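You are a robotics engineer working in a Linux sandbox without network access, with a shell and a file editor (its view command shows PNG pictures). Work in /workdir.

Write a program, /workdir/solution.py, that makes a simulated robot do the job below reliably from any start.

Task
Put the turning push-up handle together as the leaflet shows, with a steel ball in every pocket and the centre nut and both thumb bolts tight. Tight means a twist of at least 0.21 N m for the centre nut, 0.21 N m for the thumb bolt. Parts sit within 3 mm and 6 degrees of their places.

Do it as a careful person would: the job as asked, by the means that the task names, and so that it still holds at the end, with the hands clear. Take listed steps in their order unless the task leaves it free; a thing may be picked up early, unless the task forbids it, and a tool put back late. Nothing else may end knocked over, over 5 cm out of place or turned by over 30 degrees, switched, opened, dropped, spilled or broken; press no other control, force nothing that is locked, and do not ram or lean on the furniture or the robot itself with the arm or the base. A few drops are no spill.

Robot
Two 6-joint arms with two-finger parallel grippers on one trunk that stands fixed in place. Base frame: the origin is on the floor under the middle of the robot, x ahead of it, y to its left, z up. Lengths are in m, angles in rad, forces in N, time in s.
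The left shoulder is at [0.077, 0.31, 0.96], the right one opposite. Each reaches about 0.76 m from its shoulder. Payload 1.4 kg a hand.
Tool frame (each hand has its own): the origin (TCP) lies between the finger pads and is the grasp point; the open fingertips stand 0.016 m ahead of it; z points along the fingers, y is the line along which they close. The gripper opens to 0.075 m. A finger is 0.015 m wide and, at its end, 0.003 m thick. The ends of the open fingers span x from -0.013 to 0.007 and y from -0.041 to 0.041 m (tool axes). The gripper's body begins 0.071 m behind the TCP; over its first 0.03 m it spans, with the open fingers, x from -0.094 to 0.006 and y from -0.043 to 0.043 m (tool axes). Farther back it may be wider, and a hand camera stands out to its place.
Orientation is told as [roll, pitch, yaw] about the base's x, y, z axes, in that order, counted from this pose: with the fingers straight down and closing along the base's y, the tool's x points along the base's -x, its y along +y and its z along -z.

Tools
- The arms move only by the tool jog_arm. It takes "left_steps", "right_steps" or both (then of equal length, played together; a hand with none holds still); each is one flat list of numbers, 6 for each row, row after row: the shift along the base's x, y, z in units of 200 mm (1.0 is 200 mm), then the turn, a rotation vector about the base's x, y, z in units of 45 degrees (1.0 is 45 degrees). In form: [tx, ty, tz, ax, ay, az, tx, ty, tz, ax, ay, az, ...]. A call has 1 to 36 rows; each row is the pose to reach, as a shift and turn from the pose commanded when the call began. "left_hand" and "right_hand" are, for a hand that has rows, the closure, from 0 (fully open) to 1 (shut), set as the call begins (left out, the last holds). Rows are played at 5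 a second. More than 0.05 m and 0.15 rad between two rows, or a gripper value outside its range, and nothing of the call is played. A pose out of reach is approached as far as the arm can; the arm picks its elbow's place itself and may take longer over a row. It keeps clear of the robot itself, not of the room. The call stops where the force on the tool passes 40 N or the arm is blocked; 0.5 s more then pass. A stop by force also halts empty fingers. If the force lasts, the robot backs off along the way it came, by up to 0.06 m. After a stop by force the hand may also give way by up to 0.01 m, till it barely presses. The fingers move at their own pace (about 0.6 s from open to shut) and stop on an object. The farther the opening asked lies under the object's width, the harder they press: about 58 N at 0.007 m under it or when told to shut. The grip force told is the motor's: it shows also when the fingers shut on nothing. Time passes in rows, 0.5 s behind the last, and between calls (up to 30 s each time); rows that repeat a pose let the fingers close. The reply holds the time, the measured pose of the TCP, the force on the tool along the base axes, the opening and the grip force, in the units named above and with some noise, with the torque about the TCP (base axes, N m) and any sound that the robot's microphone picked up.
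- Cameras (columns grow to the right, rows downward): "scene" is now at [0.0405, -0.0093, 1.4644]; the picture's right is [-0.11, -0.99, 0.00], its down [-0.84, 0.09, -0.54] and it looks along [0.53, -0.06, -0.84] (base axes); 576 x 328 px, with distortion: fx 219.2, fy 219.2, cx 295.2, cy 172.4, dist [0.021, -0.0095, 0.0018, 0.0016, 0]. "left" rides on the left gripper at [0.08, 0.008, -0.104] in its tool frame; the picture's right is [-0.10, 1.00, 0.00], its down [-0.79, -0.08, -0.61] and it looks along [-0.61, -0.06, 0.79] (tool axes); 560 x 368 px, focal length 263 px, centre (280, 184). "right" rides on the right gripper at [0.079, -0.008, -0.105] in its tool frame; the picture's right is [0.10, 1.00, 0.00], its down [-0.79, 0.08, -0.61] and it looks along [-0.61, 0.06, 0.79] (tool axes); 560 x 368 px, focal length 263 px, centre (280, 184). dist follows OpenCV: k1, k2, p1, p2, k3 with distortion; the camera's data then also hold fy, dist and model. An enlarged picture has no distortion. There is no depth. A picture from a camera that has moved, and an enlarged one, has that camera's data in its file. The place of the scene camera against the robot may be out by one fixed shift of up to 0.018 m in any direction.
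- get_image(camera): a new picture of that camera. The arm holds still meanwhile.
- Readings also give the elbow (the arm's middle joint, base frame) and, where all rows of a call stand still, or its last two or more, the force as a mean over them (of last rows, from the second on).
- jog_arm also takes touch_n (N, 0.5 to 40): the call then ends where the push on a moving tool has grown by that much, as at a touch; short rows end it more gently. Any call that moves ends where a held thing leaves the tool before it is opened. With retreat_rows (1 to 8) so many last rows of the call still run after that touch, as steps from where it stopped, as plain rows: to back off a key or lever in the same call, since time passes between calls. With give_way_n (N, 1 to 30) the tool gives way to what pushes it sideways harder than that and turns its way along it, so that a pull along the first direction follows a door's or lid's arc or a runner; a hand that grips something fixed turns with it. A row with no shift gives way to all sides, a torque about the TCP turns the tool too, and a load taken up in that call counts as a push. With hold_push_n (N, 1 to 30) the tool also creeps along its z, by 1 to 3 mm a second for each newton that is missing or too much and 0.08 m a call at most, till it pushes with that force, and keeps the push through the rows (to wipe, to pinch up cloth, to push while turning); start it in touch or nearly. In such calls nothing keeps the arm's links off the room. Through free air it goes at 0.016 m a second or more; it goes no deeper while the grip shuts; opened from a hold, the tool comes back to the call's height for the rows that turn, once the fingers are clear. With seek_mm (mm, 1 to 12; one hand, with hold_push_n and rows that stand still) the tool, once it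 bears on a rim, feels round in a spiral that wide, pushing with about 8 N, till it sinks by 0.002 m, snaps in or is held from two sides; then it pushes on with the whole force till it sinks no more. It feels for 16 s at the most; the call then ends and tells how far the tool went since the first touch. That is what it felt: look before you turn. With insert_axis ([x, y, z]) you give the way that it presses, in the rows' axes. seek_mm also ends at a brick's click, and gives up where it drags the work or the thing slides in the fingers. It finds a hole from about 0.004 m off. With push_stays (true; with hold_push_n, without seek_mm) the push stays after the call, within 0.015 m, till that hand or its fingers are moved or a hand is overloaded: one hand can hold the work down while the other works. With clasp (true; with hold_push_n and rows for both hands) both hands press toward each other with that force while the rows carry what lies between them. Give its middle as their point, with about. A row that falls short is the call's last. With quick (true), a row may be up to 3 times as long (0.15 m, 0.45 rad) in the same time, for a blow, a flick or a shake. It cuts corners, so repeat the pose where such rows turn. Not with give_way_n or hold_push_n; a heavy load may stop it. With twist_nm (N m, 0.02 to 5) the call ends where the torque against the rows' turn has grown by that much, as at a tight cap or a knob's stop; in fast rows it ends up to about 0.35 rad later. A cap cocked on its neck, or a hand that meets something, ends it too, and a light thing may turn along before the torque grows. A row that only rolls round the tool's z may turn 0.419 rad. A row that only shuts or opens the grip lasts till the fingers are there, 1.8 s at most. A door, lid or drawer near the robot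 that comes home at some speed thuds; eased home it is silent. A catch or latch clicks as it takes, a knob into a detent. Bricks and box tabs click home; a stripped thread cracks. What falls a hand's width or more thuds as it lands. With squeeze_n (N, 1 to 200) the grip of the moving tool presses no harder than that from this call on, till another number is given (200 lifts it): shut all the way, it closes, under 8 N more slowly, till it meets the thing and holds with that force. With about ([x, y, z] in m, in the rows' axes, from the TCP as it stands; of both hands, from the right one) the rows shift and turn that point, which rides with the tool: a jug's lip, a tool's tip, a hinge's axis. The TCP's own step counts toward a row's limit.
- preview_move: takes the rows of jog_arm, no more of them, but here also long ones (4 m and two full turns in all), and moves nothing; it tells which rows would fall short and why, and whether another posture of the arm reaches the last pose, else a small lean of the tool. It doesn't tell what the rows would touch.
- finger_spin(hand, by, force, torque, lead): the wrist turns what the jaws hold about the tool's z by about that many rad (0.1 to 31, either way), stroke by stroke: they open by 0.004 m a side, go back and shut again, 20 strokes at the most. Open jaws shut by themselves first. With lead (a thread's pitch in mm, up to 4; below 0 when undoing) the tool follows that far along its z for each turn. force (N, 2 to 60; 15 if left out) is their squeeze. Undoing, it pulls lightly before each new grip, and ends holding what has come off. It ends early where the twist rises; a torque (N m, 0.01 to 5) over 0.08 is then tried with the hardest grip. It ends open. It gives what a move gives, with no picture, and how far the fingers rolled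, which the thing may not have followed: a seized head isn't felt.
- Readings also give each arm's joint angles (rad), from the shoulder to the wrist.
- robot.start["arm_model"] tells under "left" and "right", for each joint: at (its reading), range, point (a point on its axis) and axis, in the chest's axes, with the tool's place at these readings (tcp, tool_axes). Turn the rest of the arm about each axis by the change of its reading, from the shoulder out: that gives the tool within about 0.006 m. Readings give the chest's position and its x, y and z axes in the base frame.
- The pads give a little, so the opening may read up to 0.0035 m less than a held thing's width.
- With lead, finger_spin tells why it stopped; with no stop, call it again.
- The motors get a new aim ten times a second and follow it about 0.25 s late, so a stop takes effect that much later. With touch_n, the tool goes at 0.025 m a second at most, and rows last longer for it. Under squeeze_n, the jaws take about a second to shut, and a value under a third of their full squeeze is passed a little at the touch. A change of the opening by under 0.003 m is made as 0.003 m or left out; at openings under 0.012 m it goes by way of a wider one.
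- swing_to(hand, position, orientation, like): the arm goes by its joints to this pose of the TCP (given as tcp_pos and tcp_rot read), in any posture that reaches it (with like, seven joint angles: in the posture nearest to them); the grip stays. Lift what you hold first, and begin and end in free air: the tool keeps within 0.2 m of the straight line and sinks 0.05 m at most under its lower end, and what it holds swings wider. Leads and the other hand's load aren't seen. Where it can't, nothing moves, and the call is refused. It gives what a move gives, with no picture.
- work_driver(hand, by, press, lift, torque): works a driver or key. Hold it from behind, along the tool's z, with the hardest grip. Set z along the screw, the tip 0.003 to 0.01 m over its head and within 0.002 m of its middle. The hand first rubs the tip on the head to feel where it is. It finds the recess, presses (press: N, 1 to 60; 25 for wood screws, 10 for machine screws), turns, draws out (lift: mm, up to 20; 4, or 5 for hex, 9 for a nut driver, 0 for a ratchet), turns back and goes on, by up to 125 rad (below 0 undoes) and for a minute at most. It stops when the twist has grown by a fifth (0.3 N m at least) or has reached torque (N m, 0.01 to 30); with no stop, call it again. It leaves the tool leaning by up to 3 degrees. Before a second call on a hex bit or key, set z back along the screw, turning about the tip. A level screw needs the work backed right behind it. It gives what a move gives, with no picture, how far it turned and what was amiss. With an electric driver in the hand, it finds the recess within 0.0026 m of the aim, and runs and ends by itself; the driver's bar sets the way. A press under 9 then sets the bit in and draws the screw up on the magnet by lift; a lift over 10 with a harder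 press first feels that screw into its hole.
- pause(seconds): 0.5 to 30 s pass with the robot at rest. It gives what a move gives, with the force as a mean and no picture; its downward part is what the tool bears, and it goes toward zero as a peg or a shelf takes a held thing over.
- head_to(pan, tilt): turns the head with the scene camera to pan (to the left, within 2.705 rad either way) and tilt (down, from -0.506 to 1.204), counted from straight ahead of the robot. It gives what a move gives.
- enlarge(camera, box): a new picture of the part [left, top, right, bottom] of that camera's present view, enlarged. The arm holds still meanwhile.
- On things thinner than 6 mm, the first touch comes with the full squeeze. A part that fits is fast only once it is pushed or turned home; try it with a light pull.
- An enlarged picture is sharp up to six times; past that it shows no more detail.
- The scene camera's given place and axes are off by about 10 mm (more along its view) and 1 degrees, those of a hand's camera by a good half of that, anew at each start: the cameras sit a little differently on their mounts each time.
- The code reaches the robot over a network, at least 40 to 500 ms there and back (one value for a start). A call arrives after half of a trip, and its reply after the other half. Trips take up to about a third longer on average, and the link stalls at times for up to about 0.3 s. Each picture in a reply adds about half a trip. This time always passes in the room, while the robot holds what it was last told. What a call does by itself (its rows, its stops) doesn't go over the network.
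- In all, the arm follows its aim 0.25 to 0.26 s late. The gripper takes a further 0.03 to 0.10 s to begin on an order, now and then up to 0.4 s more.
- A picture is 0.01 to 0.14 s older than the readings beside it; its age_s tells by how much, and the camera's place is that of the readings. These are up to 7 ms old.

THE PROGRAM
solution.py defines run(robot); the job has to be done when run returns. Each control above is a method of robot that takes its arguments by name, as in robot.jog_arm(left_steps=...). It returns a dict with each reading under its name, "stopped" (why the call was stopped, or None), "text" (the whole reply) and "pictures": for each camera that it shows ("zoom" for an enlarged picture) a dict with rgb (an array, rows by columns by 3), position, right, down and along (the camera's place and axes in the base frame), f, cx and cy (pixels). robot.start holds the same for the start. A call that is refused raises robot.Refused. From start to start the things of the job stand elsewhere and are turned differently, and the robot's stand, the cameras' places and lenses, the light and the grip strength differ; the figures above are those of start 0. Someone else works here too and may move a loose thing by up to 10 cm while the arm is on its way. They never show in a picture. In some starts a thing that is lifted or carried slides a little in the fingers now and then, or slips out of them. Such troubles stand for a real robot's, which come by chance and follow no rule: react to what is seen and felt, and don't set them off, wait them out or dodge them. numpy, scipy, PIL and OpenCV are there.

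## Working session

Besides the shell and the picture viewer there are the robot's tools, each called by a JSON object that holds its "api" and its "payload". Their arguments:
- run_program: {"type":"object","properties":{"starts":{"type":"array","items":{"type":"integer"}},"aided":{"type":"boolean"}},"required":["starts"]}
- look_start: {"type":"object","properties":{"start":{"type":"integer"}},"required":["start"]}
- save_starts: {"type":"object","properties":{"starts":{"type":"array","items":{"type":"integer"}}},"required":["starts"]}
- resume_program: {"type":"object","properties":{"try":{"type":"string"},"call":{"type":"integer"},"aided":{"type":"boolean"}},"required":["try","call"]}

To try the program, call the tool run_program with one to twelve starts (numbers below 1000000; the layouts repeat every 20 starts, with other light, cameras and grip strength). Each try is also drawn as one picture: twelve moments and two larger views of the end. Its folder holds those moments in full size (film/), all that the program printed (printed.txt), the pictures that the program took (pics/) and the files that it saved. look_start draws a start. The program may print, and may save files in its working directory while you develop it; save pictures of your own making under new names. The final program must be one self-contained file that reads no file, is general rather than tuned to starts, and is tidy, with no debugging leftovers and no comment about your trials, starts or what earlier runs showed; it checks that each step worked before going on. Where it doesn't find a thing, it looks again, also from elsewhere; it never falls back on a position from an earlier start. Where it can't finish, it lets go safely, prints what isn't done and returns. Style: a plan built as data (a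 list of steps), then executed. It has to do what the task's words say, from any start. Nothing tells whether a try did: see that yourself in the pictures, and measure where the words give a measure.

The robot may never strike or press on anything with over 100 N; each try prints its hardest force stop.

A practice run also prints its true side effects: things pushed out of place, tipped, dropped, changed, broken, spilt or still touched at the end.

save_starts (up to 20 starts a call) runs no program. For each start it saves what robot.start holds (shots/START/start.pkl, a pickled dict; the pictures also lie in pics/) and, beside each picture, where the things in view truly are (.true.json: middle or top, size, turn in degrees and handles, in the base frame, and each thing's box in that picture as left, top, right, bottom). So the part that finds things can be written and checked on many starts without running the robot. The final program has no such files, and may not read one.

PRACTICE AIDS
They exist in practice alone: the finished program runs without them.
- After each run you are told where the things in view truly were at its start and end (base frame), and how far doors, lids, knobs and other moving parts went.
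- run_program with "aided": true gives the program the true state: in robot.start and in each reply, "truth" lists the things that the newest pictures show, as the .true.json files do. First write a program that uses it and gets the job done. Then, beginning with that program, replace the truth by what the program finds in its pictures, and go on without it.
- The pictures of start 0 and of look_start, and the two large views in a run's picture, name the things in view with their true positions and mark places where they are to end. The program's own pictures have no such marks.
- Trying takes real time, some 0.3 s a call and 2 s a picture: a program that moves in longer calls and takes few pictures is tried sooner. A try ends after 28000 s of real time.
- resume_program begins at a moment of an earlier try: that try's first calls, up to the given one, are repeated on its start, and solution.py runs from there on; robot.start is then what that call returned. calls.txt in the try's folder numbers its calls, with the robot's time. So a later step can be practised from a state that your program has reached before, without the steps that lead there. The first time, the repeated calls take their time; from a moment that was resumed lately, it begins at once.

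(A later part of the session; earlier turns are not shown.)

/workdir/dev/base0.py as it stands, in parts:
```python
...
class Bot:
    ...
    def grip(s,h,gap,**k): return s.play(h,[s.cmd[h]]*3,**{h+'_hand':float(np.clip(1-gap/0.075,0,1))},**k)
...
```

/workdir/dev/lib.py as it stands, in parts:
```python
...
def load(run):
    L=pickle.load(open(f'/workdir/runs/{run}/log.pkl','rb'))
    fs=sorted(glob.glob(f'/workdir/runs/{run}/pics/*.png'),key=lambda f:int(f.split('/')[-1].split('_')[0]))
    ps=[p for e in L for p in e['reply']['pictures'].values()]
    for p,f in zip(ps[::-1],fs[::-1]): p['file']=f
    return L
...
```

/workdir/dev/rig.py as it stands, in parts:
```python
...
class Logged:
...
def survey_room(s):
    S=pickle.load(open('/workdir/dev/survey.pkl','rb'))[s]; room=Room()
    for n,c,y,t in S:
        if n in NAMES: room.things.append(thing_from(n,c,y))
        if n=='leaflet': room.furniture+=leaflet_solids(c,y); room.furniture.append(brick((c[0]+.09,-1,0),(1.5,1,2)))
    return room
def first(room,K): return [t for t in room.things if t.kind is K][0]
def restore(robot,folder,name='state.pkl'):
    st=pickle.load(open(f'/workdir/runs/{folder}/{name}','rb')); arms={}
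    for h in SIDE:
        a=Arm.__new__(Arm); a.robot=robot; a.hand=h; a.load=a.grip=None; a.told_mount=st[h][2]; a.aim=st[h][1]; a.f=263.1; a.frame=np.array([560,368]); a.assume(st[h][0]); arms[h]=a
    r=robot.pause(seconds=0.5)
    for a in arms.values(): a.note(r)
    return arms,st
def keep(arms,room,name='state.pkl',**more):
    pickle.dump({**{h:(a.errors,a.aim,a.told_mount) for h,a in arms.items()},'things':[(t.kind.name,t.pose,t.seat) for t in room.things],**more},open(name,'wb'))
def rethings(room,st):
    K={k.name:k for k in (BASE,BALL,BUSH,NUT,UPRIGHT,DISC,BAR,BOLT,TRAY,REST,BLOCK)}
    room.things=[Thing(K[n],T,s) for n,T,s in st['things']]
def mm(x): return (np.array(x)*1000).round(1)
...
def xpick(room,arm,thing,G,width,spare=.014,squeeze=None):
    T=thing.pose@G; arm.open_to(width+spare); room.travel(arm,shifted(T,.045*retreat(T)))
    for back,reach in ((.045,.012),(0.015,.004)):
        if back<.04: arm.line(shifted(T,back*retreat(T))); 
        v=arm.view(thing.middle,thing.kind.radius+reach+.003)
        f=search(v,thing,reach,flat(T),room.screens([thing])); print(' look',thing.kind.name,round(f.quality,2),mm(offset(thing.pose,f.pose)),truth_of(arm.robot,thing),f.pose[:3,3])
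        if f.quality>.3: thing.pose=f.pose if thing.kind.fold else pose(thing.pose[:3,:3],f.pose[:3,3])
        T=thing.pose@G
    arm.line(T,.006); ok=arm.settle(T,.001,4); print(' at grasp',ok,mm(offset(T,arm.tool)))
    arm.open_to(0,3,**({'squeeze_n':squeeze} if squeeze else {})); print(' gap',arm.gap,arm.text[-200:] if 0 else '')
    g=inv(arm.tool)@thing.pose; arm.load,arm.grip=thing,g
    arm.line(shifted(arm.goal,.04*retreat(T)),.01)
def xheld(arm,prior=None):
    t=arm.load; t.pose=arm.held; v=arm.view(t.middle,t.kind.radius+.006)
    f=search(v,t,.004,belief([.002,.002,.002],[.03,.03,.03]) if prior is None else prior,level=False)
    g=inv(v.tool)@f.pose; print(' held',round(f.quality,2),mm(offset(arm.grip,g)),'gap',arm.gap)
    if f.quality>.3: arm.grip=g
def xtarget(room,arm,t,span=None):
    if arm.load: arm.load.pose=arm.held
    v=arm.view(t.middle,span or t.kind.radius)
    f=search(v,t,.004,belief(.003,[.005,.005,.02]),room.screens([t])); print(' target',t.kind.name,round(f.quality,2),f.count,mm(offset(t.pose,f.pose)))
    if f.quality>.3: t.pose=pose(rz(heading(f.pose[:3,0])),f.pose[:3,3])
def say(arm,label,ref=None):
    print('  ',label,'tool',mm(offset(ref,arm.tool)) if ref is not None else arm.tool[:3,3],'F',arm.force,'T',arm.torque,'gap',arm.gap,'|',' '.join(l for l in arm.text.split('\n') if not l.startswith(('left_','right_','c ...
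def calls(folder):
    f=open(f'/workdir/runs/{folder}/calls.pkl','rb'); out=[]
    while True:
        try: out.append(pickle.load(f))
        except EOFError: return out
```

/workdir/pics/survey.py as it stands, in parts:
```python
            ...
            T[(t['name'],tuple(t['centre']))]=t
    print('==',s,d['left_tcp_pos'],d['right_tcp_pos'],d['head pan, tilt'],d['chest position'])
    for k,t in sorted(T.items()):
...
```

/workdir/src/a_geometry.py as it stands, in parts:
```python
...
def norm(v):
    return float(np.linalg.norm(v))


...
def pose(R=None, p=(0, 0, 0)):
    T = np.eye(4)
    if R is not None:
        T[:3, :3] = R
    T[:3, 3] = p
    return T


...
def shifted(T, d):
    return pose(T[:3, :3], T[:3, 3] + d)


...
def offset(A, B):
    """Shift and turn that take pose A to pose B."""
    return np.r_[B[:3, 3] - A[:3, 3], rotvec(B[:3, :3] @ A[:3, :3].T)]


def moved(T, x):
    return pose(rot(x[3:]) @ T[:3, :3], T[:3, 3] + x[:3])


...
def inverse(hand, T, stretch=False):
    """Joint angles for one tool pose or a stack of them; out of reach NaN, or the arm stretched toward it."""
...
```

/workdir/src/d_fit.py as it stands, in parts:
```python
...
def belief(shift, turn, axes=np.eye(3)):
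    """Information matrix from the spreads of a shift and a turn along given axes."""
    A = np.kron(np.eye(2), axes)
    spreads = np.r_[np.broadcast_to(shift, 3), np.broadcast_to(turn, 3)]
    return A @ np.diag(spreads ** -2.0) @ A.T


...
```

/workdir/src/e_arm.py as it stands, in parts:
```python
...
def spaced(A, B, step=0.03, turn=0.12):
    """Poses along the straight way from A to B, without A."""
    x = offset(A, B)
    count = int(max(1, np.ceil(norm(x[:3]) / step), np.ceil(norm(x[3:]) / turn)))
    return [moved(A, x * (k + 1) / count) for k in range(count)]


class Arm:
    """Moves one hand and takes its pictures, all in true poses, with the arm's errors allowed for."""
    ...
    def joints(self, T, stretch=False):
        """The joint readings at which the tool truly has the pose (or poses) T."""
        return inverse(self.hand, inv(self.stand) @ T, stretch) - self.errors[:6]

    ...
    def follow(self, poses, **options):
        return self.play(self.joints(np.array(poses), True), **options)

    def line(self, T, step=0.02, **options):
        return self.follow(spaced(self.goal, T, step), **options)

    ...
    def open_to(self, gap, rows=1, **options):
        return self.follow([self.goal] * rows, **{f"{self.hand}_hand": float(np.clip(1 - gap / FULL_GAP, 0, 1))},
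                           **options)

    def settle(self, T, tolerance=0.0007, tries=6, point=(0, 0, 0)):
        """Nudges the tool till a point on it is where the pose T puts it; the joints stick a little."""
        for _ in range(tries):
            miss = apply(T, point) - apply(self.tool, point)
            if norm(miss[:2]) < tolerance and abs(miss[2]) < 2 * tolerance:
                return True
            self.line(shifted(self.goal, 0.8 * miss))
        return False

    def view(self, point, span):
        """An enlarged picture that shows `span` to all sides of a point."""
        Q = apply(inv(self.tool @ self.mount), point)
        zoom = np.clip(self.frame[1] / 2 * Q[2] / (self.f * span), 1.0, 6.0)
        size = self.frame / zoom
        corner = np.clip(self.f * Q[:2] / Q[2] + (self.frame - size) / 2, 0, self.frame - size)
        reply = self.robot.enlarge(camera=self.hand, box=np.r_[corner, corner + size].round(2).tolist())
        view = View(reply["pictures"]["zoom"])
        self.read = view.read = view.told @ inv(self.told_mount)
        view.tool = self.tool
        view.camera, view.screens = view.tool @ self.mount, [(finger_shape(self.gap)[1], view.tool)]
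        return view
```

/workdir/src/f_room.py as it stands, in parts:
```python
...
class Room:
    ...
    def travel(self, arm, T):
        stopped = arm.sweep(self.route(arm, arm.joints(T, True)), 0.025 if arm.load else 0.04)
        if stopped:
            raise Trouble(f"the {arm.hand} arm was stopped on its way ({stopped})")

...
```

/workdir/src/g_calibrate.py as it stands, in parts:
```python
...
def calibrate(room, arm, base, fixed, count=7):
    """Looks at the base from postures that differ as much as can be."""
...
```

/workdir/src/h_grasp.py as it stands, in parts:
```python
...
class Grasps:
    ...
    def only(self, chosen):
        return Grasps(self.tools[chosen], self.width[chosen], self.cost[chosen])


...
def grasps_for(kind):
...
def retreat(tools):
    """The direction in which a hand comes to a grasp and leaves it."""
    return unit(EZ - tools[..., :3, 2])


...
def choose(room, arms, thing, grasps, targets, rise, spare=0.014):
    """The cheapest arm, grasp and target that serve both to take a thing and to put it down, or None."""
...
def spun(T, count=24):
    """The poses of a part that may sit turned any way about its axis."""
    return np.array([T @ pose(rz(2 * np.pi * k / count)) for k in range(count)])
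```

View /workdir/start0/pics/000_scene.png

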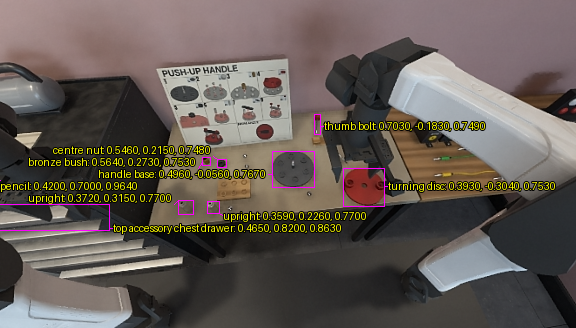

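```bash
cd /workdir; cat pics/survey.txt | head -60; ls runs; ls runs/010*; cat dev/lib.py
```

```text
== 0 [0.2681, 0.4513, 1.0124] [0.2849, -0.1738, 1.0258] [-0.106, 1.005] [-0.0001, 0.0001, 0.9599]
    bronze bush [0.564, 0.273, 0.753] [0.02, 0.02, 0.026] -140.0 0 [0.74, 0.766]
    centre nut [0.546, 0.215, 0.748] [0.031, 0.031, 0.017] 9.0 0 [0.74, 0.757]
    grip bar [0.69, -0.342, 0.756] [0.14, 0.033, 0.033] 179.0 0 [0.74, 0.773]
    handle base [0.496, -0.056, 0.767] [0.16, 0.16, 0.054] -178.0 0 [0.74, 0.794]
    pencil [0.42, 0.7, 0.964] [0.172, 0.008, 0.008] -100.0 0 [0.96, 0.968]
    steel ball [0.358, 0.175, 0.748] [0.016, 0.016, 0.016] 97.0 0 [0.74, 0.756]
    steel ball [0.381, -0.101, 0.748] [0.016, 0.016, 0.016] -12.0 0 [0.74, 0.756]
    steel ball [0.511, 0.298, 0.748] [0.016, 0.016, 0.016] -3.0 0 [0.74, 0.756]
    steel ball [0.523, 0.119, 0.748] [0.016, 0.016, 0.016] -114.0 0 [0.74, 0.756]
    steel ball [0.592, 0.349, 0.748] [0.016, 0.016, 0.016] -9.0 0 [0.74, 0.756]
    thumb bolt [0.535, -0.245, 0.749] [0.029, 0.029, 0.091] -174.0 82 [0.727, 0.771]
    thumb bolt [0.703, -0.183, 0.749] [0.029, 0.029, 0.091] 167.0 82 [0.728, 0.77]
    top accessory chest drawer [0.465, 0.82, 0.863] None None None None
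    turning disc [0.393, -0.304, 0.753] [0.148, 0.148, 0.026] -101.0 0 [0.74, 0.766]
    upright [0.359, 0.226, 0.77] [0.022, 0.022, 0.061] -38.0 0 [0.74, 0.801]
    upright [0.372, 0.315, 0.77] [0.022, 0.022, 0.061] -49.0 0 [0.74, 0.801]
== 1 [0.3141, 0.1116, 0.9784] [0.3067, -0.13, 1.0055] [-0.131, 1.056] [0.0, 0.0001, 0.96]
    bronze bush [0.506, 0.313, 0.753] [0.02, 0.02, 0.026] -170.0 0 [0.74, 0.766]
    centre nut [0.369, 0.366, 0.748] [0.031, 0.031, 0.017] -40.0 0 [0.74, 0.757]
    grip bar [0.651, -0.186, 0.756] [0.14, 0.033, 0.033] -104.0 0 [0.74, 0.773]
    handle base [0.473, 0.017, 0.767] [0.16, 0.16, 0.054] -85.0 0 [0.74, 0.794]
    leaflet [0.659, 0.158, 0.882] [0.42, 0.155, 0.283] -90.0 0 [0.74, 1.023]
    steel ball [0.285, 0.082, 0.748] [0.016, 0.016, 0.016] -141.0 0 [0.74, 0.756]
    steel ball [0.305, 0.221, 0.748] [0.016, 0.016, 0.016] -96.0 0 [0.74, 0.756]
    steel ball [0.308, -0.002, 0.748] [0.016, 0.016, 0.016] -70.0 0 [0.74, 0.756]
    steel ball [0.324, -0.125, 0.748] [0.016, 0.016, 0.016] -92.0 0 [0.74, 0.756]
    steel ball [0.416, 0.362, 0.748] [0.016, 0.016, 0.016] -96.0 0 [0.74, 0.756]
    steel ball [0.469, 0.196, 0.748] [0.016, 0.016, 0.016] -98.0 0 [0.74, 0.756]
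    thumb bolt [0.41, -0.312, 0.749] [0.029, 0.029, 0.091] -93.0 82 [0.725, 0.773]
    thumb bolt [0.464, -0.237, 0.749] [0.029, 0.029, 0.091] -33.0 82 [0.727, 0.772]
    turning disc [0.606, -0.437, 0.753] [0.148, 0.148, 0.026] 5.0 0 [0.74, 0.766]
    upright [0.346, 0.136, 0.77] [0.022, 0.022, 0.061] 135.0 0 [0.74, 0.801]
    upright [0.515, 0.17, 0.77] [0.022, 0.022, 0.061] -40.0 0 [0.74, 0.801]
== 2 [0.3363, 0.2104, 0.9573] [0.2906, -0.419, 1.0103] [-0.017, 1.014] [0.0, 0.0002, 0.9599]
    bronze bush [0.584, 0.081, 0.753] [0.02, 0.02, 0.026] 44.0 0 [0.74, 0.766]
    centre nut [0.528, 0.255, 0.748] [0.031, 0.031, 0.017] 0.0 0 [0.74, 0.757]
    green plug [0.477, -0.541, 0.747] [0.014, 0.014, 0.072] 1.0 90 [0.739, 0.754]
    grip bar [0.575, -0.171, 0.756] [0.14, 0.033, 0.033] 105.0 10 [0.732, 0.78]
    handle base [0.455, 0.057, 0.767] [0.16, 0.16, 0.054] -74.0 0 [0.74, 0.794]
    steel ball [0.352, 0.233, 0.748] [0.016, 0.016, 0.016] 127.0 0 [0.74, 0.756]
    steel ball [0.399, 0.18, 0.748] [0.016, 0.016, 0.016] 175.0 0 [0.74, 0.756]
    steel ball [0.47, 0.503, 0.748] [0.016, 0.016, 0.016] -82.0 0 [0.74, 0.756]
    steel ball [0.525, 0.211, 0.748] [0.016, 0.016, 0.016] -28.0 0 [0.74, 0.756]
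    steel ball [0.594, 0.238, 0.748] [0.016, 0.016, 0.016] 42.0 0 [0.74, 0.756]
    thumb bolt [0.487, -0.33, 0.749] [0.029, 0.029, 0.091] -100.0 82 [0.725, 0.773]
    thumb bolt [0.721, -0.068, 0.749] [0.029, 0.029, 0.091] -22.0 82 [0.728, 0.77]
    turning disc [0.43, -0.138, 0.753] [0.148, 0.148, 0.026] -87.0 0 [0.74, 0.766]
    upright [0.44, 0.398, 0.77] [0.022, 0.022, 0.061] -174.0 0 [0.74, 0.801]
    upright [0.47, 0.439, 0.77] [0.022, 0.022, 0.061] -94.0 0 [0.74, 0.801]
    yellow plug [0.405, -0.511, 0.747] [0.014, 0.014, 0.072] 1.0 90 [0.739, 0.754]
== 3 [0.3067, 0.3305, 0.956] [0.2719, 0.033, 0.9558] [0.333, 1.112] [-0.0001, 0.0001, 0.9601]
    bronze bush [0.21, 0.368, 0.753] [0.02, 0.02, 0.026] 129.0 0 [0.74, 0.766]
    centre nut [0.375, 0.258, 0.748] [0.031, 0.031, 0.017] -149.0 0 [0.74, 0.757]
    grip bar [0.47, -0.075, 0.762] [0.14, 0.033, 0.033] -90.0 0 [0.745, 0.778]
    handle base [0.368, 0.129, 0.767] [0.16, 0.16, 0.054] -90.0 0 [0.74, 0.794]
    leaflet [0.561, 0.275, 0.882] [0.42, 0.155, 0.283] -91.0 0 [0.74, 1.023]
    steel ball [0.249, 0.176, 0.748] [0.016, 0.016, 0.016] 32.0 0 [0.74, 0.756]
    steel ball [0.251, 0.435, 0.748] [0.016, 0.016, 0.016] 105.0 0 [0.74, 0.756]
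    steel ball [0.298, 0.262, 0.756] [0.016, 0.016, 0.016] 84.0 0 [0.748, 0.764]
002_start0
003_start0
004_start0
004_start1
004_start10
005_start0
005_start10
006_start10
007_start10
008_start10
009_start10
010_start10
011_start10
012_start10
calls.pkl
calls.txt
film
film.png
pics
printed.txt
solution.py
state.pkl
import glob,pickle,json,sys
for _f in sorted(glob.glob('/workdir/src/*.py')): exec(compile(open(_f).read(),_f,'exec'))
from PIL import Image
np.set_printoptions(precision=4,suppress=True,linewidth=170)
def load(run):
    L=pickle.load(open(f'/workdir/runs/{run}/log.pkl','rb'))
    fs=sorted(glob.glob(f'/workdir/runs/{run}/pics/*.png'),key=lambda f:int(f.split('/')[-1].split('_')[0]))
    ps=[p for e in L for p in e['reply']['pictures'].values()]
    for p,f in zip(ps[::-1],fs[::-1]): p['file']=f
    return L
def pic(e):
    p=dict(list(e['reply']['pictures'].values())[0]); p['rgb']=np.array(Image.open(p['file']).convert('RGB')); return p
def tagged(run,name): return [e for e in load(run) if e.get('tag',('',))[0]==name]
def grid(ims,cols,out='/workdir/pics/m.png'):
    h=max(i.shape[0] for i in ims); w=max(i.shape[1] for i in ims); W=np.zeros((h*((len(ims)+cols-1)//cols),w*cols,3),np.uint8)
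    for k,i in enumerate(ims): W[(k//cols)*h:(k//cols)*h+i.shape[0],(k%cols)*w:(k%cols)*w+i.shape[1]]=i
    Image.fromarray(W).save(out)
def draw(v,items,k=1,screens=(),text=''):
    im=cv2.resize(v.rgb,None,fx=k,fy=k,interpolation=cv2.INTER_CUBIC)
    for i,(sh,T) in enumerate(items):
        P,uv,n=v.trace(sh,T,screens,5)
        for u in uv: cv2.circle(im,tuple(np.round((u+.5)*k-.5).astype(int).tolist()),1 if k>1 else 0,[(0,255,0),(0,255,255),(255,255,0)][i%3],-1)
    if text: cv2.putText(im,text,(4,14),0,0.45,(255,255,0),1)
    return im
def calview(e,s):
    v=View(pic(e)); h=e['args']['camera']; c=pickle.load(open('/workdir/dev/cal.pkl','rb'))[s,h]
    X=shifted(forward(h,inverse(h,v.told@inv(c['M0']))+c['dq']),c['p0']); v.camera=X@c['M']; return v
def dims(vs,Ts,make,d,keys,prior,sigs=(4,3,2,2,1.5,1,1)):
    d=dict(d); Ts=list(Ts); T0=list(Ts); nk=len(keys)
    for sg in sigs:
        sh=make(d); shs=[make({**d,k:d[k]+1e-4}) for k in keys]; blocks=[]
        for i,(v,T) in enumerate(zip(vs,Ts)):
            P,uv,n=v.trace(sh,T,(),4); dd,w=v.find_edges(uv,n,sg); eye=apply(inv(T),v.camera[:3,3])
            rate=np.stack([((v.pixels(P+1e-5*e)-uv)*n).sum(1) for e in np.eye(3)],1)/1e-5
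            from scipy.spatial import cKDTree
            K=[]
            for s2 in shs:
                Q=apply(T,s2.outline(eye,GRAIN)[0]); dist,j=cKDTree(Q).query(P); K.append(np.where(dist<4e-4,((Q[j]-P)*rate).sum(1)/1e-4,0))
            K=np.array(K).T; sc=v.scale(T[:3,3]); K[abs(K)<0.15*sc]=0
            blocks.append((np.c_[rate,np.cross(P-T[:3,3],rate)],K,dd,w))
        N=6*len(vs)+nk; x=np.zeros(N)
        for it in range(4):
            H=np.zeros((N,N)); g=np.zeros(N); H[N-nk:,N-nk:]=np.eye(nk)*1e6
            for i,(J,K,dd,w) in enumerate(blocks):
                ix=np.r_[6*i:6*i+6,N-nk:N]; A=np.c_[J,K]; r=dd-A@x[ix]; ww=w/(1+(r/sg)**2)**2/(4*sg*sg)
                H[np.ix_(ix,ix)]+=A.T@(A*ww[:,None]); g[ix]+=A.T@(ww*dd)
                H[6*i:6*i+6,6*i:6*i+6]+=prior; g[6*i:6*i+6]+=prior@offset(Ts[i],T0[i])
            x=np.linalg.solve(H,g)
        Ts=[moved(T,x[6*i:6*i+6]) for i,T in enumerate(Ts)]
        for k,dx in zip(keys,x[N-nk:]): d[k]+=dx
    print({k:round(float(d[k])*1000,2) for k in keys})
    return d,Ts
```

```bash
cd /workdir; cat runs/012_start10/printed.txt | head -60; cat runs/009_start10/solution.py; cat runs/008_start10/solution.py; cat runs/010_start10/solution.py
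```

```text
12 rows
[[-0.3  0.9  0.5  0.5  0.4 -0.8]
 [-0.4 -0.2 -0.3 -0.1 -0.2 -0.2]
 [ 3.   4.4  2.5  2.6  2.   1.6]]
30 rows
[[ 0.1 -0.1  1.1  0.9 -0.2  1.2]
 [-0.3 -0.1 -0.2 -0.2  0.   0.1]
 [ 2.5  2.3  4.   3.5  2.4  3.9]]
down
[[-0.2  0.4  0.2 -0.1 -0.3  0.9  0.8  1.5 -0.1  0.4  0.   0.8]
 [-0.5  0.5  1.  -0.1 -0.5 -0.1 -0.1 -0.1 -0.5  0.7  0.5 -0.2]
 [ 2.2  3.1  2.9  3.   2.6  3.6  4.6  4.7  3.3  4.   3.5  4. ]
 [ 0.7  5.5  2.1  0.3 -0.8  0.4 -0.5 -0.2 -0.3  4.3  7.1  1.3]
 [-0.4 -0.4  0.2 -0.5  0.5  0.9 -0.  -0.2  0.2 -0.3 -0.8  0.9]
 [ 0.9  0.1  1.6  0.3 -0.7  0.7  0.6  0.5  0.6  0.3 -0.4  0. ]]
out
[[-0.8 -1.   0.1  0.3  0.3  1.1  1.2  1.5  0.5  0.3  1.   0.6]
 [-0.4 -0.2 -0.4 -0.8 -0.5 -0.4 -0.3 -0.2 -0.1 -0.2 -0.4 -0.7]
 [ 3.3  2.4  3.   2.7  2.9  3.1  2.8  3.1  2.9  1.7  1.6  2.3]
 [-1.4  1.1 -2.4 -6.3 -2.2 -1.8 -1.7  2.4 -1.7 -2.4 -8.8 -2.5]
 [-0.3 -0.6  0.6 -0.7 -0.5  0.3 -0.4  0.4  0.6 -0.4  0.1 -0.2]
 [ 0.1  0.1  0.4 -0.5  0.3  0.1 -0.4  0.7  0.4  0.2 -1.2 -0.1]]
back
[[ 1.2  0.3 -2.  -1.7 -1.2 -1.3 -2.1 -1.3 -1.1 -0.2 -1.1 -1.6]
 [-0.4 -0.2 -0.3 -0.5 -0.  -0.5 -0.4 -0.4 -0.1 -0.3 -0.1 -0.4]
 [ 2.   0.2 -2.6 -3.  -3.4 -2.9 -3.9 -4.1 -2.9 -3.3 -3.7 -3.3]
 [ 2.1  0.7  3.5  3.1  3.7  1.5  2.1  2.9  5.3  2.3  3.2  3.6]
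 [-0.3  0.4 -0.3 -0.4 -0.5  1.   0.3  0.1 -0.3  0.9  0.  -0.1]
 [-0.2  0.8  0.4 -0.1 -0.2 -1.1  0.  -0.4  0.3 -0.7  0.5  0.4]]
tan
[[-1.9 -1.7 -1.8 -1.8 -1.6 -1.6 -1.7 -1.7 -1.7 -1.5 -1.6 -1.5]
 [-0.4 -1.1 -0.8 -0.5 -0.3 -1.3 -0.4 -0.2 -0.5 -0.1 -0.3 -0.4]
 [-3.4 -3.2 -3.3 -3.2 -3.2 -3.1 -3.1 -3.7 -2.9 -3.  -2.9 -3.1]
 [-3.9  2.8  0.4  0.4 -0.1  0.5 -0.4  0.7  1.  -0.1  1.6  1.7]
 [-0.2 -0.7 -0.1 -0.4  0.6  0.  -0.6 -0.9 -0.4 -0.1 -0.5 -0.1]
 [-1.4 -0.6 -0.9 -0.4 -0.7  0.4 -0.5  1.2 -0.3 -0.5  0.2 -0.3]]
exec(open('/workdir/dev/rig.py').read())
def run(robot):
    robot=Logged(robot); room=survey_room(10); base=first(room,BASE)
    arms,st=restore(robot,'008_start10')
    park=lambda a: room.travel(a,pose(DOWN,(.25,.40*SIDE[a.hand],1.0)))
    room.things.append(Thing(TRAY,standing((.382,.152),90*DEG))) if 0 else 0
    last=None
    for k,ball in enumerate([t for t in room.things if t.kind is BALL]):
        seat=lambda: shifted(base.pose,base.pose[:3,:3]@POCKETS[k]+(PLATE_TOP+.008+.0025)*EZ)
        t=time.process_time(); c,arm,G,w,tg=choose(room,arms.values(),ball,grasps_for(BALL),spun(seat()),.03); print('ball',k,arm.hand,round(c,2),'tilt',round(np.degrees(np.arccos(-G[2,2]))),time.process_time()-t)
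        if last not in (None,arm): park(last)
        last=arm
        xpick(room,arm,ball,G,w,squeeze=15)
        R=tg[:3,:3]; T=lambda up: pose(R@G[:3,:3],seat()[:3,3]+up*EZ-R@G[:3,:3]@arm.grip[:3,3])
        room.travel(arm,T(.03)); xheld(arm); xtarget(room,arm,base)
        arm.line(T(0),.008); print(' settle',arm.settle(T(0),.001,4),mm(offset(T(0),arm.tool)))
        arm.open_to(.024,3); arm.load=None; ball.pose=shifted(seat(),-.0025*EZ); arm.line(shifted(arm.goal,.04*retreat(arm.goal)))
        v=arm.view(ball.middle,.016); f=search(v,ball,.003,flat(0),room.screens([ball])); print(' check',round(f.quality,2),mm(offset(ball.pose,f.pose)),truth_of(robot,ball),ball.middle)
    park(last); keep(arms,room)
exec(open('/workdir/dev/rig.py').read())
def run(robot):
    robot=Logged(robot); room=survey_room(10); base=first(room,BASE)
    print(str(robot.truth)[:300])
    arms={h:Arm(robot,h) for h in SIDE}
    park=lambda a: room.travel(a,pose(DOWN,(.25,.40*SIDE[a.hand],1.0)))
    for a in arms.values(): park(a)
    for h in ('right','left'):
        t=time.process_time(); calibrate(room,arms[h],base,True); park(arms[h]); print(time.process_time()-t,base.pose[:3,3],robot.n)
    pickle.dump({h:(a.errors,a.aim,a.told_mount) for h,a in arms.items()},open('state.pkl','wb'))
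exec(open('/workdir/dev/rig.py').read())
def run(robot):
    robot=Logged(robot); room=survey_room(10)
    arms,st=restore(robot,'009_start10'); rethings(room,st); base=first(room,BASE)
    park=lambda a: room.travel(a,pose(DOWN,(.25,.40*SIDE[a.hand],1.0)))
    t=first(room,BUSH); seat=lambda: shifted(base.pose,PLATE_TOP*EZ)
    c,arm,G,w,tg=choose(room,arms.values(),t,grasps_for(BUSH),spun(seat()),.06); print(arm.hand,round(c,2),'tilt',round(np.degrees(np.arccos(-G[2,2]))))
    xpick(room,arm,t,G,w,squeeze=200)
    def T(up,d=(0,0,0)): return pose(tg[:3,:3],seat()[:3,3]+up*EZ+d)@inv(arm.grip)
    room.travel(arm,T(.055)); xheld(arm); xtarget(room,arm,base)
    for mode,d in (('plain',(0,0,0)),('plain',(.001,0,0)),('plain',(0,.002,0)),('plain',(-.002,0,0)),('seek',(.002,0,0)),('seek',(0,-.002,0)),('push',(.0015,0,0)),('plain',(0,0,0))):
        print(mode,d)
        arm.line(T(.047),.01); arm.settle(T(.047),.001); arm.line(T(.031,d),.008); xheld(arm); xtarget(room,arm,base); print(arm.settle(T(.031,d),.0005)); say(arm,'before',T(0))
        if mode=='plain': arm.line(shifted(arm.goal,-.034*EZ),.004,touch_n=6)
        elif mode=='push': arm.follow([arm.goal]*25,hold_push_n=6)
        else: arm.follow([arm.goal]*3,hold_push_n=8,seek_mm=3,insert_axis=[0,0,-1])
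        say(arm,'after',T(0)); xheld(arm); print(truth_of(robot,t),truth_of(robot,base))
    arm.open_to(.035,3); arm.load=None; t.pose=seat(); arm.line(shifted(arm.goal,.06*EZ))
    park(arm); keep(arms,room)
```

```bash
cd /workdir; cat > dev/t18.py <<'E'
exec(open('/workdir/dev/rig.py').read())
C=calls('012_start10')
print(C[5][2]['text'])
aim=None
st=pickle.load(open('runs/008_start10/state.pkl','rb')); aim=st['right'][1]
for n,k,e in C:
    if n=='jog_arm':
        x=np.array(k['right_steps'][-6:])*np.repeat((.2,np.pi/4),3); aim=moved(aim,x)
        qa=inverse('right',aim); R=Rotation.from_euler('xyz',e['right_tcp_rot']).as_matrix(); qr=inverse('right',pose(R@DOWN,e['right_tcp_pos']))
        print(len(k['right_steps'])//6,(qa*1000).round(0),((qa-qr)*1000).round(1))
E
python dev/t18.py
```

```text
clock: 99.6
left_tcp_pos: [0.2557, 0.4032, 0.9991]
left_tcp_rot: [-0.019, -0.04, -0.04]
left_ft_force: [0.4, 0.6, 0.2]
left_ft_torque: [0.02, 0.0, 0.01]
left_finger_gap: 0.0749
left_grip_force: 0.1
left_joint angles: [-0.422, -0.068, 0.0, 1.81, 1.374, 1.536, -0.463]
left_elbow: [0.0621, 0.301, 1.2231]
right_tcp_pos: [0.4604, -0.0349, 0.8557]
right_tcp_rot: [-0.007, -0.236, 0.618]
right_ft_force: [0.8, -0.2, 1.0]
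right_ft_torque: [-0.02, 0.03, 0.03]
right_finger_gap: 0.0749
right_grip_force: 0.0
right_joint angles: [0.586, 0.843, 0.0, 1.11, 0.953, 1.571, -0.03]
right_elbow: [0.2411, -0.1799, 1.136]
right joints allow a turn about the tool's z of: [2.094, -2.094]
chest position: [-0.0, -0.0001, 0.9599]
chest axes: [[1.0, 0.0, 0.0], [0.0, 1.0, 0.0], [0.0, 0.0, 1.0]]
head pan, tilt: [0.108, 1.087]
17 [ 588.  846. -454. -625.   -0.   31.] [ 1.2  1.5  8.5 -9.3 -0.1  1.3]
16 [ 588.  846. -454. -625.   -0.   31.] [  1.1   2.1   8.3 -11.7  -0.1   1.4]
16 [ 588.  846. -454. -625.   -0.   31.] [  0.7   2.4  13.2 -12.9  -0.1   1.8]
16 [ 588.  846. -454. -625.   -0.   31.] [ 1.   2.7  5.1 -5.  -0.2  1.5]
16 [ 588.  846. -454. -625.   -0.   31.] [ 0.4  3.   4.8 -5.1 -0.   2.1]
16 [ 588.  846. -454. -625.   -0.   31.] [ 0.6  2.9  2.7 -2.9 -0.1  1.9]
16 [ 588.  846. -454. -625.   -0.   31.] [ 0.7  3.4  0.4 -5.   0.   1.8]
34 [ 588.  846. -454. -625.   -0.   31.] [ 0.8  2.5  5.5 -7.3 -0.1  1.7]
34 [ 588.  846. -454. -625.   -0.   31.] [ 0.3  3.3  3.3 -5.8  0.   2.2]
34 [ 588.  846. -454. -625.   -0.   31.] [ 0.8  3.4  9.7 -8.4 -0.2  1.8]
34 [ 588.  846. -454. -625.   -0.   31.] [ 0.7  4.1  6.4 -5.8 -0.2  1.8]
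34 [ 588.  846. -454. -625.   -0.   31.] [ 0.2  3.8  2.8 -5.9  0.1  2.3]
34 [ 588.  846. -454. -625.   -0.   31.] [  0.1   1.7  12.4 -10.3   0.    2.4]
1 [ 588.  846. -452. -628.   -0.   31.] [ 1.2  3.6  2.4 -5.2 -0.2  1.3]
1 [ 588.  847. -449. -631.   -0.   31.] [-0.9  5.   3.2 -4.5 -0.2  1.4]
1 [ 588.  848. -447. -635.   -0.   31.] [-1.9  4.6  3.2 -5.1  0.   2.4]
1 [ 588.  849. -444. -638.   -0.   31.] [ 0.5  7.3 -1.2 -2.4 -0.1  2. ]
1 [ 588.  850. -442. -641.   -0.   31.] [ 1.2  4.6  2.1 -6.  -0.1  1.3]
1 [ 589.  851. -439. -645.   -0.   31.] [ 0.4  5.5  4.4 -4.1 -0.1  2.1]
1 [ 589.  852. -437. -648.   -0.   31.] [ 0.6  6.6  6.3 -7.2 -0.2  1.9]
1 [ 589.  852. -435. -651.   -0.   31.] [ 0.5  3.7 11.9 -9.9 -0.1  2. ]
1 [ 589.  853. -432. -655.   -0.   31.] [ 1.3  6.8  0.9 -5.  -0.2  1.3]
1 [ 589.  854. -430. -658.   -0.   31.] [-1.2  6.   5.2 -7.4  0.1  2.7]
1 [ 589.  855. -427. -661.   -0.   31.] [-0.9  6.1  3.  -6.4  0.   2.4]
1 [ 589.  856. -425. -664.   -0.   31.] [ 0.6  4.4  8.1 -8.8 -0.1  1.9]
1 [ 589.  861. -434. -661.   -0.   31.] [ 1.1  9.8 -4.5 -2.6 -0.2  1.4]
1 [ 589.  866. -442. -657.   -0.   31.] [ 0.6 10.2 -8.8  1.4 -0.1  1.9]
1 [ 589.  870. -451. -653.   -0.   31.] [ 1.1  8.7 -4.   1.  -0.3  1.4]
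1 [ 588.  875. -460. -649.   -0.   31.] [ 1.9  7.6 -3.2  1.4 -0.5  0.6]
1 [ 588.  880. -468. -645.   -0.   31.] [  1.3  12.8 -11.7   8.6  -0.4   1.3]
1 [ 588.  885. -477. -641.   -0.   31.] [ 1.3  9.  -4.1  4.8 -0.4  1.3]
1 [ 588.  890. -486. -637.   -0.   31.] [ 1.   8.5 -4.3  5.6 -0.4  1.6]
1 [ 588.  895. -495. -633.   -0.   31.] [ 0.8  8.1 -2.5  5.2 -0.4  1.7]
1 [ 588.  900. -505. -629.   -0.   31.] [  0.5  11.8 -10.2   8.1  -0.3   2. ]
1 [ 588.  905. -514. -624.   -0.   31.] [  0.6  11.9 -15.1  13.   -0.3   1.9]
1 [ 588.  910. -523. -620.   -0.   31.] [ 1.2  5.6 -4.   6.1 -0.4  1.4]
1 [ 588.  915. -533. -616.   -0.   31.] [  1.7  10.9 -11.1   9.9  -0.6   0.9]
1 [ 588.  910. -523. -620.   -0.   31.] [ 1.1  5.2 -1.7  4.2 -0.4  1.4]
1 [ 588.  905. -514. -624.   -0.   31.] [ 0.5  2.  -3.1  3.8 -0.1  2. ]
1 [ 588.  900. -505. -629.   -0.   31.] [ 1.3 -2.2 -6.5  0.4 -1.9  1.2]
1 [ 588.  895. -495. -633.   -0.   31.] [ 1.7 -4.5 -3.9  0.1 -2.   0.7]
1 [ 588.  890. -486. -637.   -0.   31.] [ 0.7 -9.6  3.9 -4.6 -1.7  1.7]
1 [ 588.  885. -477. -641.   -0.   31.] [ 1.8 -8.8  4.5 -6.  -2.   0.7]
1 [ 588.  880. -468. -645.   -0.   31.] [ 1.5 -6.7 -3.3 -1.3 -1.9  0.9]
1 [ 588.  875. -460. -649.   -0.   31.] [  1.6 -11.1   3.8  -4.   -1.9   0.9]
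1 [ 589.  870. -451. -653.   -0.   31.] [ 0.9 -9.4  5.5 -6.4 -1.8  1.5]
1 [ 589.  866. -442. -657.   -0.   31.] [  1.4 -14.4  13.   -8.9  -1.9   1. ]
1 [ 589.  861. -434. -661.   -0.   31.] [  1.  -11.5   6.   -5.9  -1.8   1.4]
1 [ 589.  856. -425. -664.   -0.   31.] [ 1.5 -6.5 -1.5 -1.4 -1.9  0.9]
1 [ 591.  856. -425. -664.   -0.   29.] [ 1.6 -7.3 -0.4 -3.7 -1.9  0.8]
1 [ 593.  856. -425. -664.   -1.   27.] [ 3.  -5.8 -2.4 -1.2 -2.4 -1.5]
1 [ 595.  856. -425. -664.   -1.   25.] [ 2.3 -5.6 -3.1 -0.6 -2.2 -0.8]
1 [ 597.  856. -426. -664.   -2.   23.] [ 1.7 -5.6 -2.7 -1.  -2.  -0.2]
1 [ 599.  857. -426. -664.   -2.   21.] [ 1.3 -6.5 -1.2 -1.7 -1.9  0.1]
1 [ 601.  857. -426. -664.   -3.   19.] [ 3.4 -6.3 -1.1 -2.  -2.3 -1.9]
1 [ 603.  857. -426. -664.   -3.   17.] [ 2.  -5.8 -1.9 -1.6 -4.  -0.6]
1 [ 605.  857. -426. -664.   -3.   15.] [ 1.7 -6.6 -2.9  0.1 -3.9 -0.3]
1 [ 607.  857. -427. -664.   -4.   13.] [ 2.3 -5.8 -1.2 -2.4 -4.  -0.9]
1 [ 609.  857. -427. -664.   -4.   11.] [ 1.3 -6.6 -0.2 -2.6 -3.7  0.1]
1 [ 611.  857. -427. -664.   -5.    9.] [ 2.1 -4.9 -2.9 -0.6 -5.1 -1.7]
1 [ 613.  857. -427. -663.   -5.    7.] [ 2.4 -7.8  1.7 -4.3 -5.1 -1.9]
```

```bash
cd /workdir; python - <<'E'
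s=open('src/e_arm.py').read()
a=s.index('    def settle('); b=s.index('    def view(')
s=s[:a]+'''    def glide(self, T, step=0.0012, **options):
        """Moves slowly by what the tool lacks of the pose T, which takes up the lag of the joints."""
        return self.follow(spaced(self.goal, moved(self.goal, offset(self.tool, T)), step, 0.03), **options)

    def come_to(self, T, back=EZ, stops=(0.008, 0.003, 0.0), tolerance=0.001):
        """Comes to a pose from behind it without ever backing up, which the joints' friction would spoil."""
        for distance in stops:
            if (self.tool - T)[:3, 3] @ back > distance + 0.001:
                self.glide(shifted(T, distance * back))
        for _ in range(3):
            miss = (self.tool - T)[:3, 3]
            along = miss @ back
            if along < tolerance and norm(miss - along * back) < tolerance:
                break
            self.glide(shifted(T, min(along, 0) * back))

'''+s[b:]
open('src/e_arm.py','w').write(s)
r=open('dev/rig.py').read()
r=r.replace("arm.line(T,.006); ok=arm.settle(T,.001,4); print(' at grasp',ok,mm(offset(T,arm.tool)))","arm.come_to(T,retreat(T)); print(' at grasp',mm(offset(T,arm.tool)))")
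r+='''
def xpark(room,a): room.travel(a,pose(DOWN,(.25,.40*SIDE[a.hand],1.0)))
def truth_all(robot,*names):
    for t in robot.truth:
        if any(n in t['name'] for n in names): print('     truth',t['name'],t['centre'],t['yaw'],t['tilt'],{k:v for k,v in t.items() if k not in('name','centre','yaw','tilt','box','size','z_range')} if 0 else '')
'''
open('dev/rig.py','w').write(r)
E
cat > solution.py <<'E'
exec(open('/workdir/dev/rig.py').read())
def run(robot):
    robot=Logged(robot); room=survey_room(10); base=first(room,BASE)
    arms={h:Arm(robot,h) for h in SIDE}
    park=lambda a: xpark(room,a)
    for a in arms.values(): park(a)
    for h in ('right','left'):
        calibrate(room,arms[h],base,True); park(arms[h])
    last=None
    for k,ball in enumerate([t for t in room.things if t.kind is BALL]):
        seat=lambda: shifted(base.pose,base.pose[:3,:3]@POCKETS[k]+(PLATE_TOP+.008+.002)*EZ)
        c,arm,G,w,tg=choose(room,arms.values(),ball,grasps_for(BALL),spun(seat()),.03); print('ball',k,arm.hand,round(c,2))
        if last not in (None,arm): park(last)
        last=arm
        xpick(room,arm,ball,G,w,squeeze=15)
        R=tg[:3,:3]; T=lambda up: pose(R@G[:3,:3],seat()[:3,3]+up*EZ-R@G[:3,:3]@arm.grip[:3,3])
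        room.travel(arm,T(.025)); xheld(arm); xtarget(room,arm,base)
        arm.come_to(T(0)); print(' at',mm(offset(T(0),arm.tool)))
        arm.open_to(.024,3); arm.load=None; ball.pose=shifted(seat(),-.002*EZ); arm.line(shifted(arm.goal,.04*retreat(arm.goal)))
    t=first(room,BUSH); seat=lambda: shifted(base.pose,PLATE_TOP*EZ)
    c,arm,G,w,tg=choose(room,arms.values(),t,grasps_for(BUSH),spun(seat()),.06); print(arm.hand,round(c,2),'tilt',round(np.degrees(np.arccos(-G[2,2]))))
    if last not in (None,arm): park(last)
    xpick(room,arm,t,G,w,squeeze=200)
    def T(up,d=(0,0,0)): return pose(tg[:3,:3],seat()[:3,3]+up*EZ+d)@inv(arm.grip)
    room.travel(arm,T(.058)); xheld(arm); xtarget(room,arm,base)
    arm.come_to(T(.045)); say(arm,'over',T(0)); xheld(arm); xtarget(room,arm,base)
    arm.come_to(T(.029)); say(arm,'at step',T(0)); xheld(arm); xtarget(room,arm,base)
    arm.glide(T(.019)); say(arm,'past step',T(0)); truth_all(robot,'bush','base')
    if offset(T(0),arm.tool)[2]>.023:
        arm.follow([arm.goal]*3,hold_push_n=6,seek_mm=3,insert_axis=[0,0,-1]); say(arm,'seek',T(0))
    else:
        arm.glide(T(.003),.002); say(arm,'down',T(0))
    arm.open_to(.035,3); arm.load=None; t.pose=seat(); arm.line(shifted(arm.goal,.06*EZ)); xtarget(room,arm,t); truth_all(robot,'bush','base')
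    park(arm); keep(arms,room); print(robot.n)
E
```

```text
(no output)
```

{"api": "run_program", "payload": {"starts": [10], "aided": true}}

```text
start 10: the program ran to its end; ended at 359 s after 198 calls; force stops 0; side effects: none; picture: runs/013_start10/film.png
truly, at the start (base frame, m): handle base middle [0.48, -0.025, 0.767], turned -90.0 degrees; steel ball middle [0.29, 0.172, 0.748], turned 173.0 degrees; steel ball middle [0.336, 0.04, 0.748], turned 17.0 degrees; steel ball middle [0.391, 0.312, 0.748], turned 170.0 degrees; steel ball middle [0.477, 0.204, 0.748], turned -116.0 degrees; steel ball middle [0.346, 0.172, 0.756], turned -14.0 degrees; steel ball middle [0.305, -0.012, 0.748], turned 50.0 degrees; bronze bush middle [0.494, 0.101, 0.753], turned -49.0 degrees; turning disc middle [0.377, -0.262, 0.753], turned 4.0 degrees; grip bar middle [0.653, -0.262, 0.756], turned 82.0 degrees; upright middle [0.344, 0.285, 0.77], turned -175.0 degrees; upright middle [0.48, 0.252, 0.77], turned 96.0 degrees; centre nut middle [0.332, -0.107, 0.748], turned 3.0 degrees; thumb bolt middle [0.607, -0.155, 0.749], turned 20.0 degrees; thumb bolt middle [0.552, -0.341, 0.749], turned -86.0 degrees; leaflet middle [0.654, 0.115, 0.882], turned -90.0 degrees
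truly, at the end (base frame, m): handle base middle [0.48, -0.025, 0.767], turned -90.0 degrees; steel ball middle [0.481, -0.076, 0.76], turned -89.0 degrees; steel ball middle [0.525, 0.0, 0.76], turned 32.0 degrees; steel ball middle [0.436, 0.0, 0.76], turned 165.0 degrees; steel ball middle [0.436, -0.051, 0.76], turned -55.0 degrees; steel ball middle [0.481, 0.026, 0.76], turned 43.0 degrees; steel ball middle [0.525, -0.051, 0.76], turned 135.0 degrees; bronze bush middle [0.48, -0.025, 0.765], turned 121.0 degrees; turning disc middle [0.377, -0.262, 0.753], turned 4.0 degrees; grip bar middle [0.653, -0.262, 0.756], turned 82.0 degrees; upright middle [0.344, 0.285, 0.77], turned -175.0 degrees; upright middle [0.48, 0.252, 0.77], turned 96.0 degrees; centre nut middle [0.332, -0.107, 0.748], turned 3.0 degrees; thumb bolt middle [0.607, -0.155, 0.749], turned 20.0 degrees; thumb bolt middle [0.552, -0.341, 0.749], turned -86.0 degrees; pencil middle [0.37, 0.7, 0.964], turned -100.0 degrees
6 -1.6] gap 0.0148
 target base 0.88 510 [-3.1  0.2 -0.7  2.   3.7 -5.4]
 at [ 0.3 -1.1  2.  -3.  -4.3 -0.1]
ball 4 left 0.8
 look ball 0.81 [-5.4  4.   1.  -0.  -0.  -0. ] ([0.391, 0.312, 0.748], 170.0, 0) [0.3856 0.316  0.749 ]
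 look ball 0.89 [-0.4  0.3 -0.2 -0.   0.  -0. ] ([0.391, 0.312, 0.748], 170.0, 0) [0.3852 0.3163 0.7489]
 at grasp [ 0.8 -0.1 -1.6  1.2 -1.2 -0.7]
 gap 0.0148 
 held 0.91 [-0.1  0.9  0.2 -0.3  0.7 -0.5] gap 0.0148
 target base 0.94 484 [ 1.  -0.3 -0.1  2.3  4.2  2.3]
 at [ 1.1 -0.2  2.5 -4.2 -4.   0.6]
ball 5 left 0.9
 look ball 0.81 [-3.3  5.1  1.  -0.  -0.  -0. ] ([0.477, 0.204, 0.748], -116.0, 0) [0.4737 0.2091 0.749 ]
 look ball 0.87 [ 0.2  0.1 -0.3 -0.   0.  -0. ] ([0.477, 0.204, 0.748], -116.0, 0) [0.4739 0.2092 0.7487]
 at grasp [-0.3  0.1 -0.  -3.7  0.6  0.5]
 gap 0.0148 
 held 0.95 [-0.5 -0.6  0.8  3.9 -1.7 -0.7] gap 0.0148
 target base 0.93 479 [-0.6 -0.5  0.4 -0.4  4.5 -2.7]
 at [-0.2  0.2  1.1  3.2  2.8  0.9]
left 0.38 tilt 10
 look bush 0.87 [-1.5  4.  -0.5 -0.5 -0.   0. ] ([0.494, 0.101, 0.753], -49.0, 0) [0.4925 0.105  0.7395]
 look bush 0.92 [-0.5 -0.5 -0.6 -0.5  0.5  0.1] ([0.494, 0.101, 0.753], -49.0, 0) [0.492  0.1045 0.7389]
 at grasp [-0.8  0.5 -2.2  3.5  3.1 -2.5]
 gap 0.0187 
 held 0.92 [ 1.1 -1.2 -0.3  2.8 -0.8  0. ] gap 0.0187
 target base 0.88 463 [ 0.1  0.7 -0.5 -1.2  2.   2.6]
   over tool [-0.7  0.1 43.9  1.   4.7 -3.5] F [-3.5  1.2 -0.2] T [0.01 0.01 0.03] gap 0.0187 | left joints allow a turn about the tool's z of: [0.698, -0.175]
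 held 0.89 [ 0.1 -0.  -0.2  1.6 -1.2  0.2] gap 0.0187
 target base 0.84 422 [ 0.8  1.   0.7 -1.1  1.1  0.9]
   at step tool [-0.   0.1 29.   0.2  1.3  0.1] F [-2.2 -0.3 -1. ] T [-0.01  0.03 -0.02] gap 0.0187 | left joints allow a turn about the tool's z of: [0.873, -0.175]
 held 0.92 [-0.   0.   0.   0.1  0.1 -1.2] gap 0.0187
 target base 0.85 404 [-0.4 -0.4 -0.4 -1.4  1.3 -0.4]
   past step tool [ 1.5 -1.7 20.5 -4.1 -2.5  2.5] F [-0.2 -1.1  0. ] T [-0.02  0.03 -0.03] gap 0.0187 | left joints allow a turn about the tool's z of: [0.873, -0.175]
     truth handle base [0.48, -0.025, 0.767] -90.0 0 
     truth bronze bush [0.481, -0.025, 0.786] 121.0 1 
   down tool [ 0.6 -1.5  2.7 -6.  -1.9  1.6] F [-8.7  2.3  1.4] T [-0.02 -0.03  0.06] gap 0.0187 | left joints allow a turn about the tool's z of: [0.873, -0.175]
 target bush 0.84 137 [-0.   0.6 -1.   0.9  4.2 -0. ]
     truth handle base [0.48, -0.025, 0.767] -90.0 0 
     truth bronze bush [0.48, -0.025, 0.765] 121.0 0 
198
```

```bash
cd /workdir; tail -3 runs/013_start10/calls.txt; cat > solution.py <<'E'
exec(open('/workdir/dev/rig.py').read())
def run(robot):
    robot=Logged(robot); room=survey_room(10)
    arms,st=restore(robot,'013_start10'); rethings(room,st); base=first(room,BASE)
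    park=lambda a: xpark(room,a)
    t=first(room,DISC); seat=lambda: shifted(base.pose,.028*EZ)
    c,arm,G,w,tg=choose(room,arms.values(),t,grasps_for(DISC),spun(seat()),.05); print(arm.hand,round(c,2),'tilt',round(np.degrees(np.arccos(-G[2,2]))),G)
    xpick(room,arm,t,G,w,squeeze=200); say(arm,'lifted'); truth_all(robot,'disc')
    def T(up,d=(0,0,0)): return pose(tg[:3,:3],seat()[:3,3]+up*EZ+d)@inv(arm.grip)
    xheld(arm,belief(.003,.08)); truth_all(robot,'disc'); print(arm.held)
    room.travel(arm,T(.05)); xheld(arm,belief(.003,.08)); xtarget(room,arm,base); truth_all(robot,'disc')
    arm.come_to(T(.03)); say(arm,'over',T(0)); xheld(arm); xtarget(room,arm,base); truth_all(robot,'disc'); print(arm.held)
    arm.come_to(T(.013)); say(arm,'at step',T(0)); xheld(arm); xtarget(room,arm,base); truth_all(robot,'disc')
    arm.glide(T(.003)); say(arm,'past step',T(0)); xheld(arm); truth_all(robot,'disc','base')
    if offset(T(0),arm.tool)[2]>.007:
        arm.follow([arm.goal]*3,hold_push_n=6,seek_mm=3,insert_axis=[0,0,-1]); say(arm,'seek',T(0)); xheld(arm)
    arm.open_to(.046,3); arm.load=None; t.pose=pose(tg[:3,:3],seat()[:3,3]); arm.line(shifted(arm.goal,.05*EZ)); xtarget(room,arm,t); truth_all(robot,'disc','base')
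    disc=t
    t=first(room,NUT); seat=lambda: shifted(base.pose,.038*EZ)
    g=grasps_for(NUT); g=g.only(g.tools[:,2,2]<-.999)
    c,arm2,G,w,tg=choose(room,arms.values(),t,g,spun(seat()),.04); print(arm2.hand,round(c,2),'tilt',round(np.degrees(np.arccos(-G[2,2]))),G)
    if arm2 is not arm: park(arm)
    arm=arm2
    xpick(room,arm,t,G,w,squeeze=200); say(arm,'lifted')
    room.travel(arm,T(.04)); xheld(arm); xtarget(room,arm,disc); xtarget(room,arm,base)
    arm.come_to(T(.02)); xheld(arm); xtarget(room,arm,base); say(arm,'over',T(0)); truth_all(robot,'nut','base')
    keep(arms,room,grip=arm.grip,hand=arm.hand,tg=tg); print(robot.n)
E
```

```text
196 354.4 s jog_arm
197 354.6 s enlarge
198 358.9 s jog_arm
```

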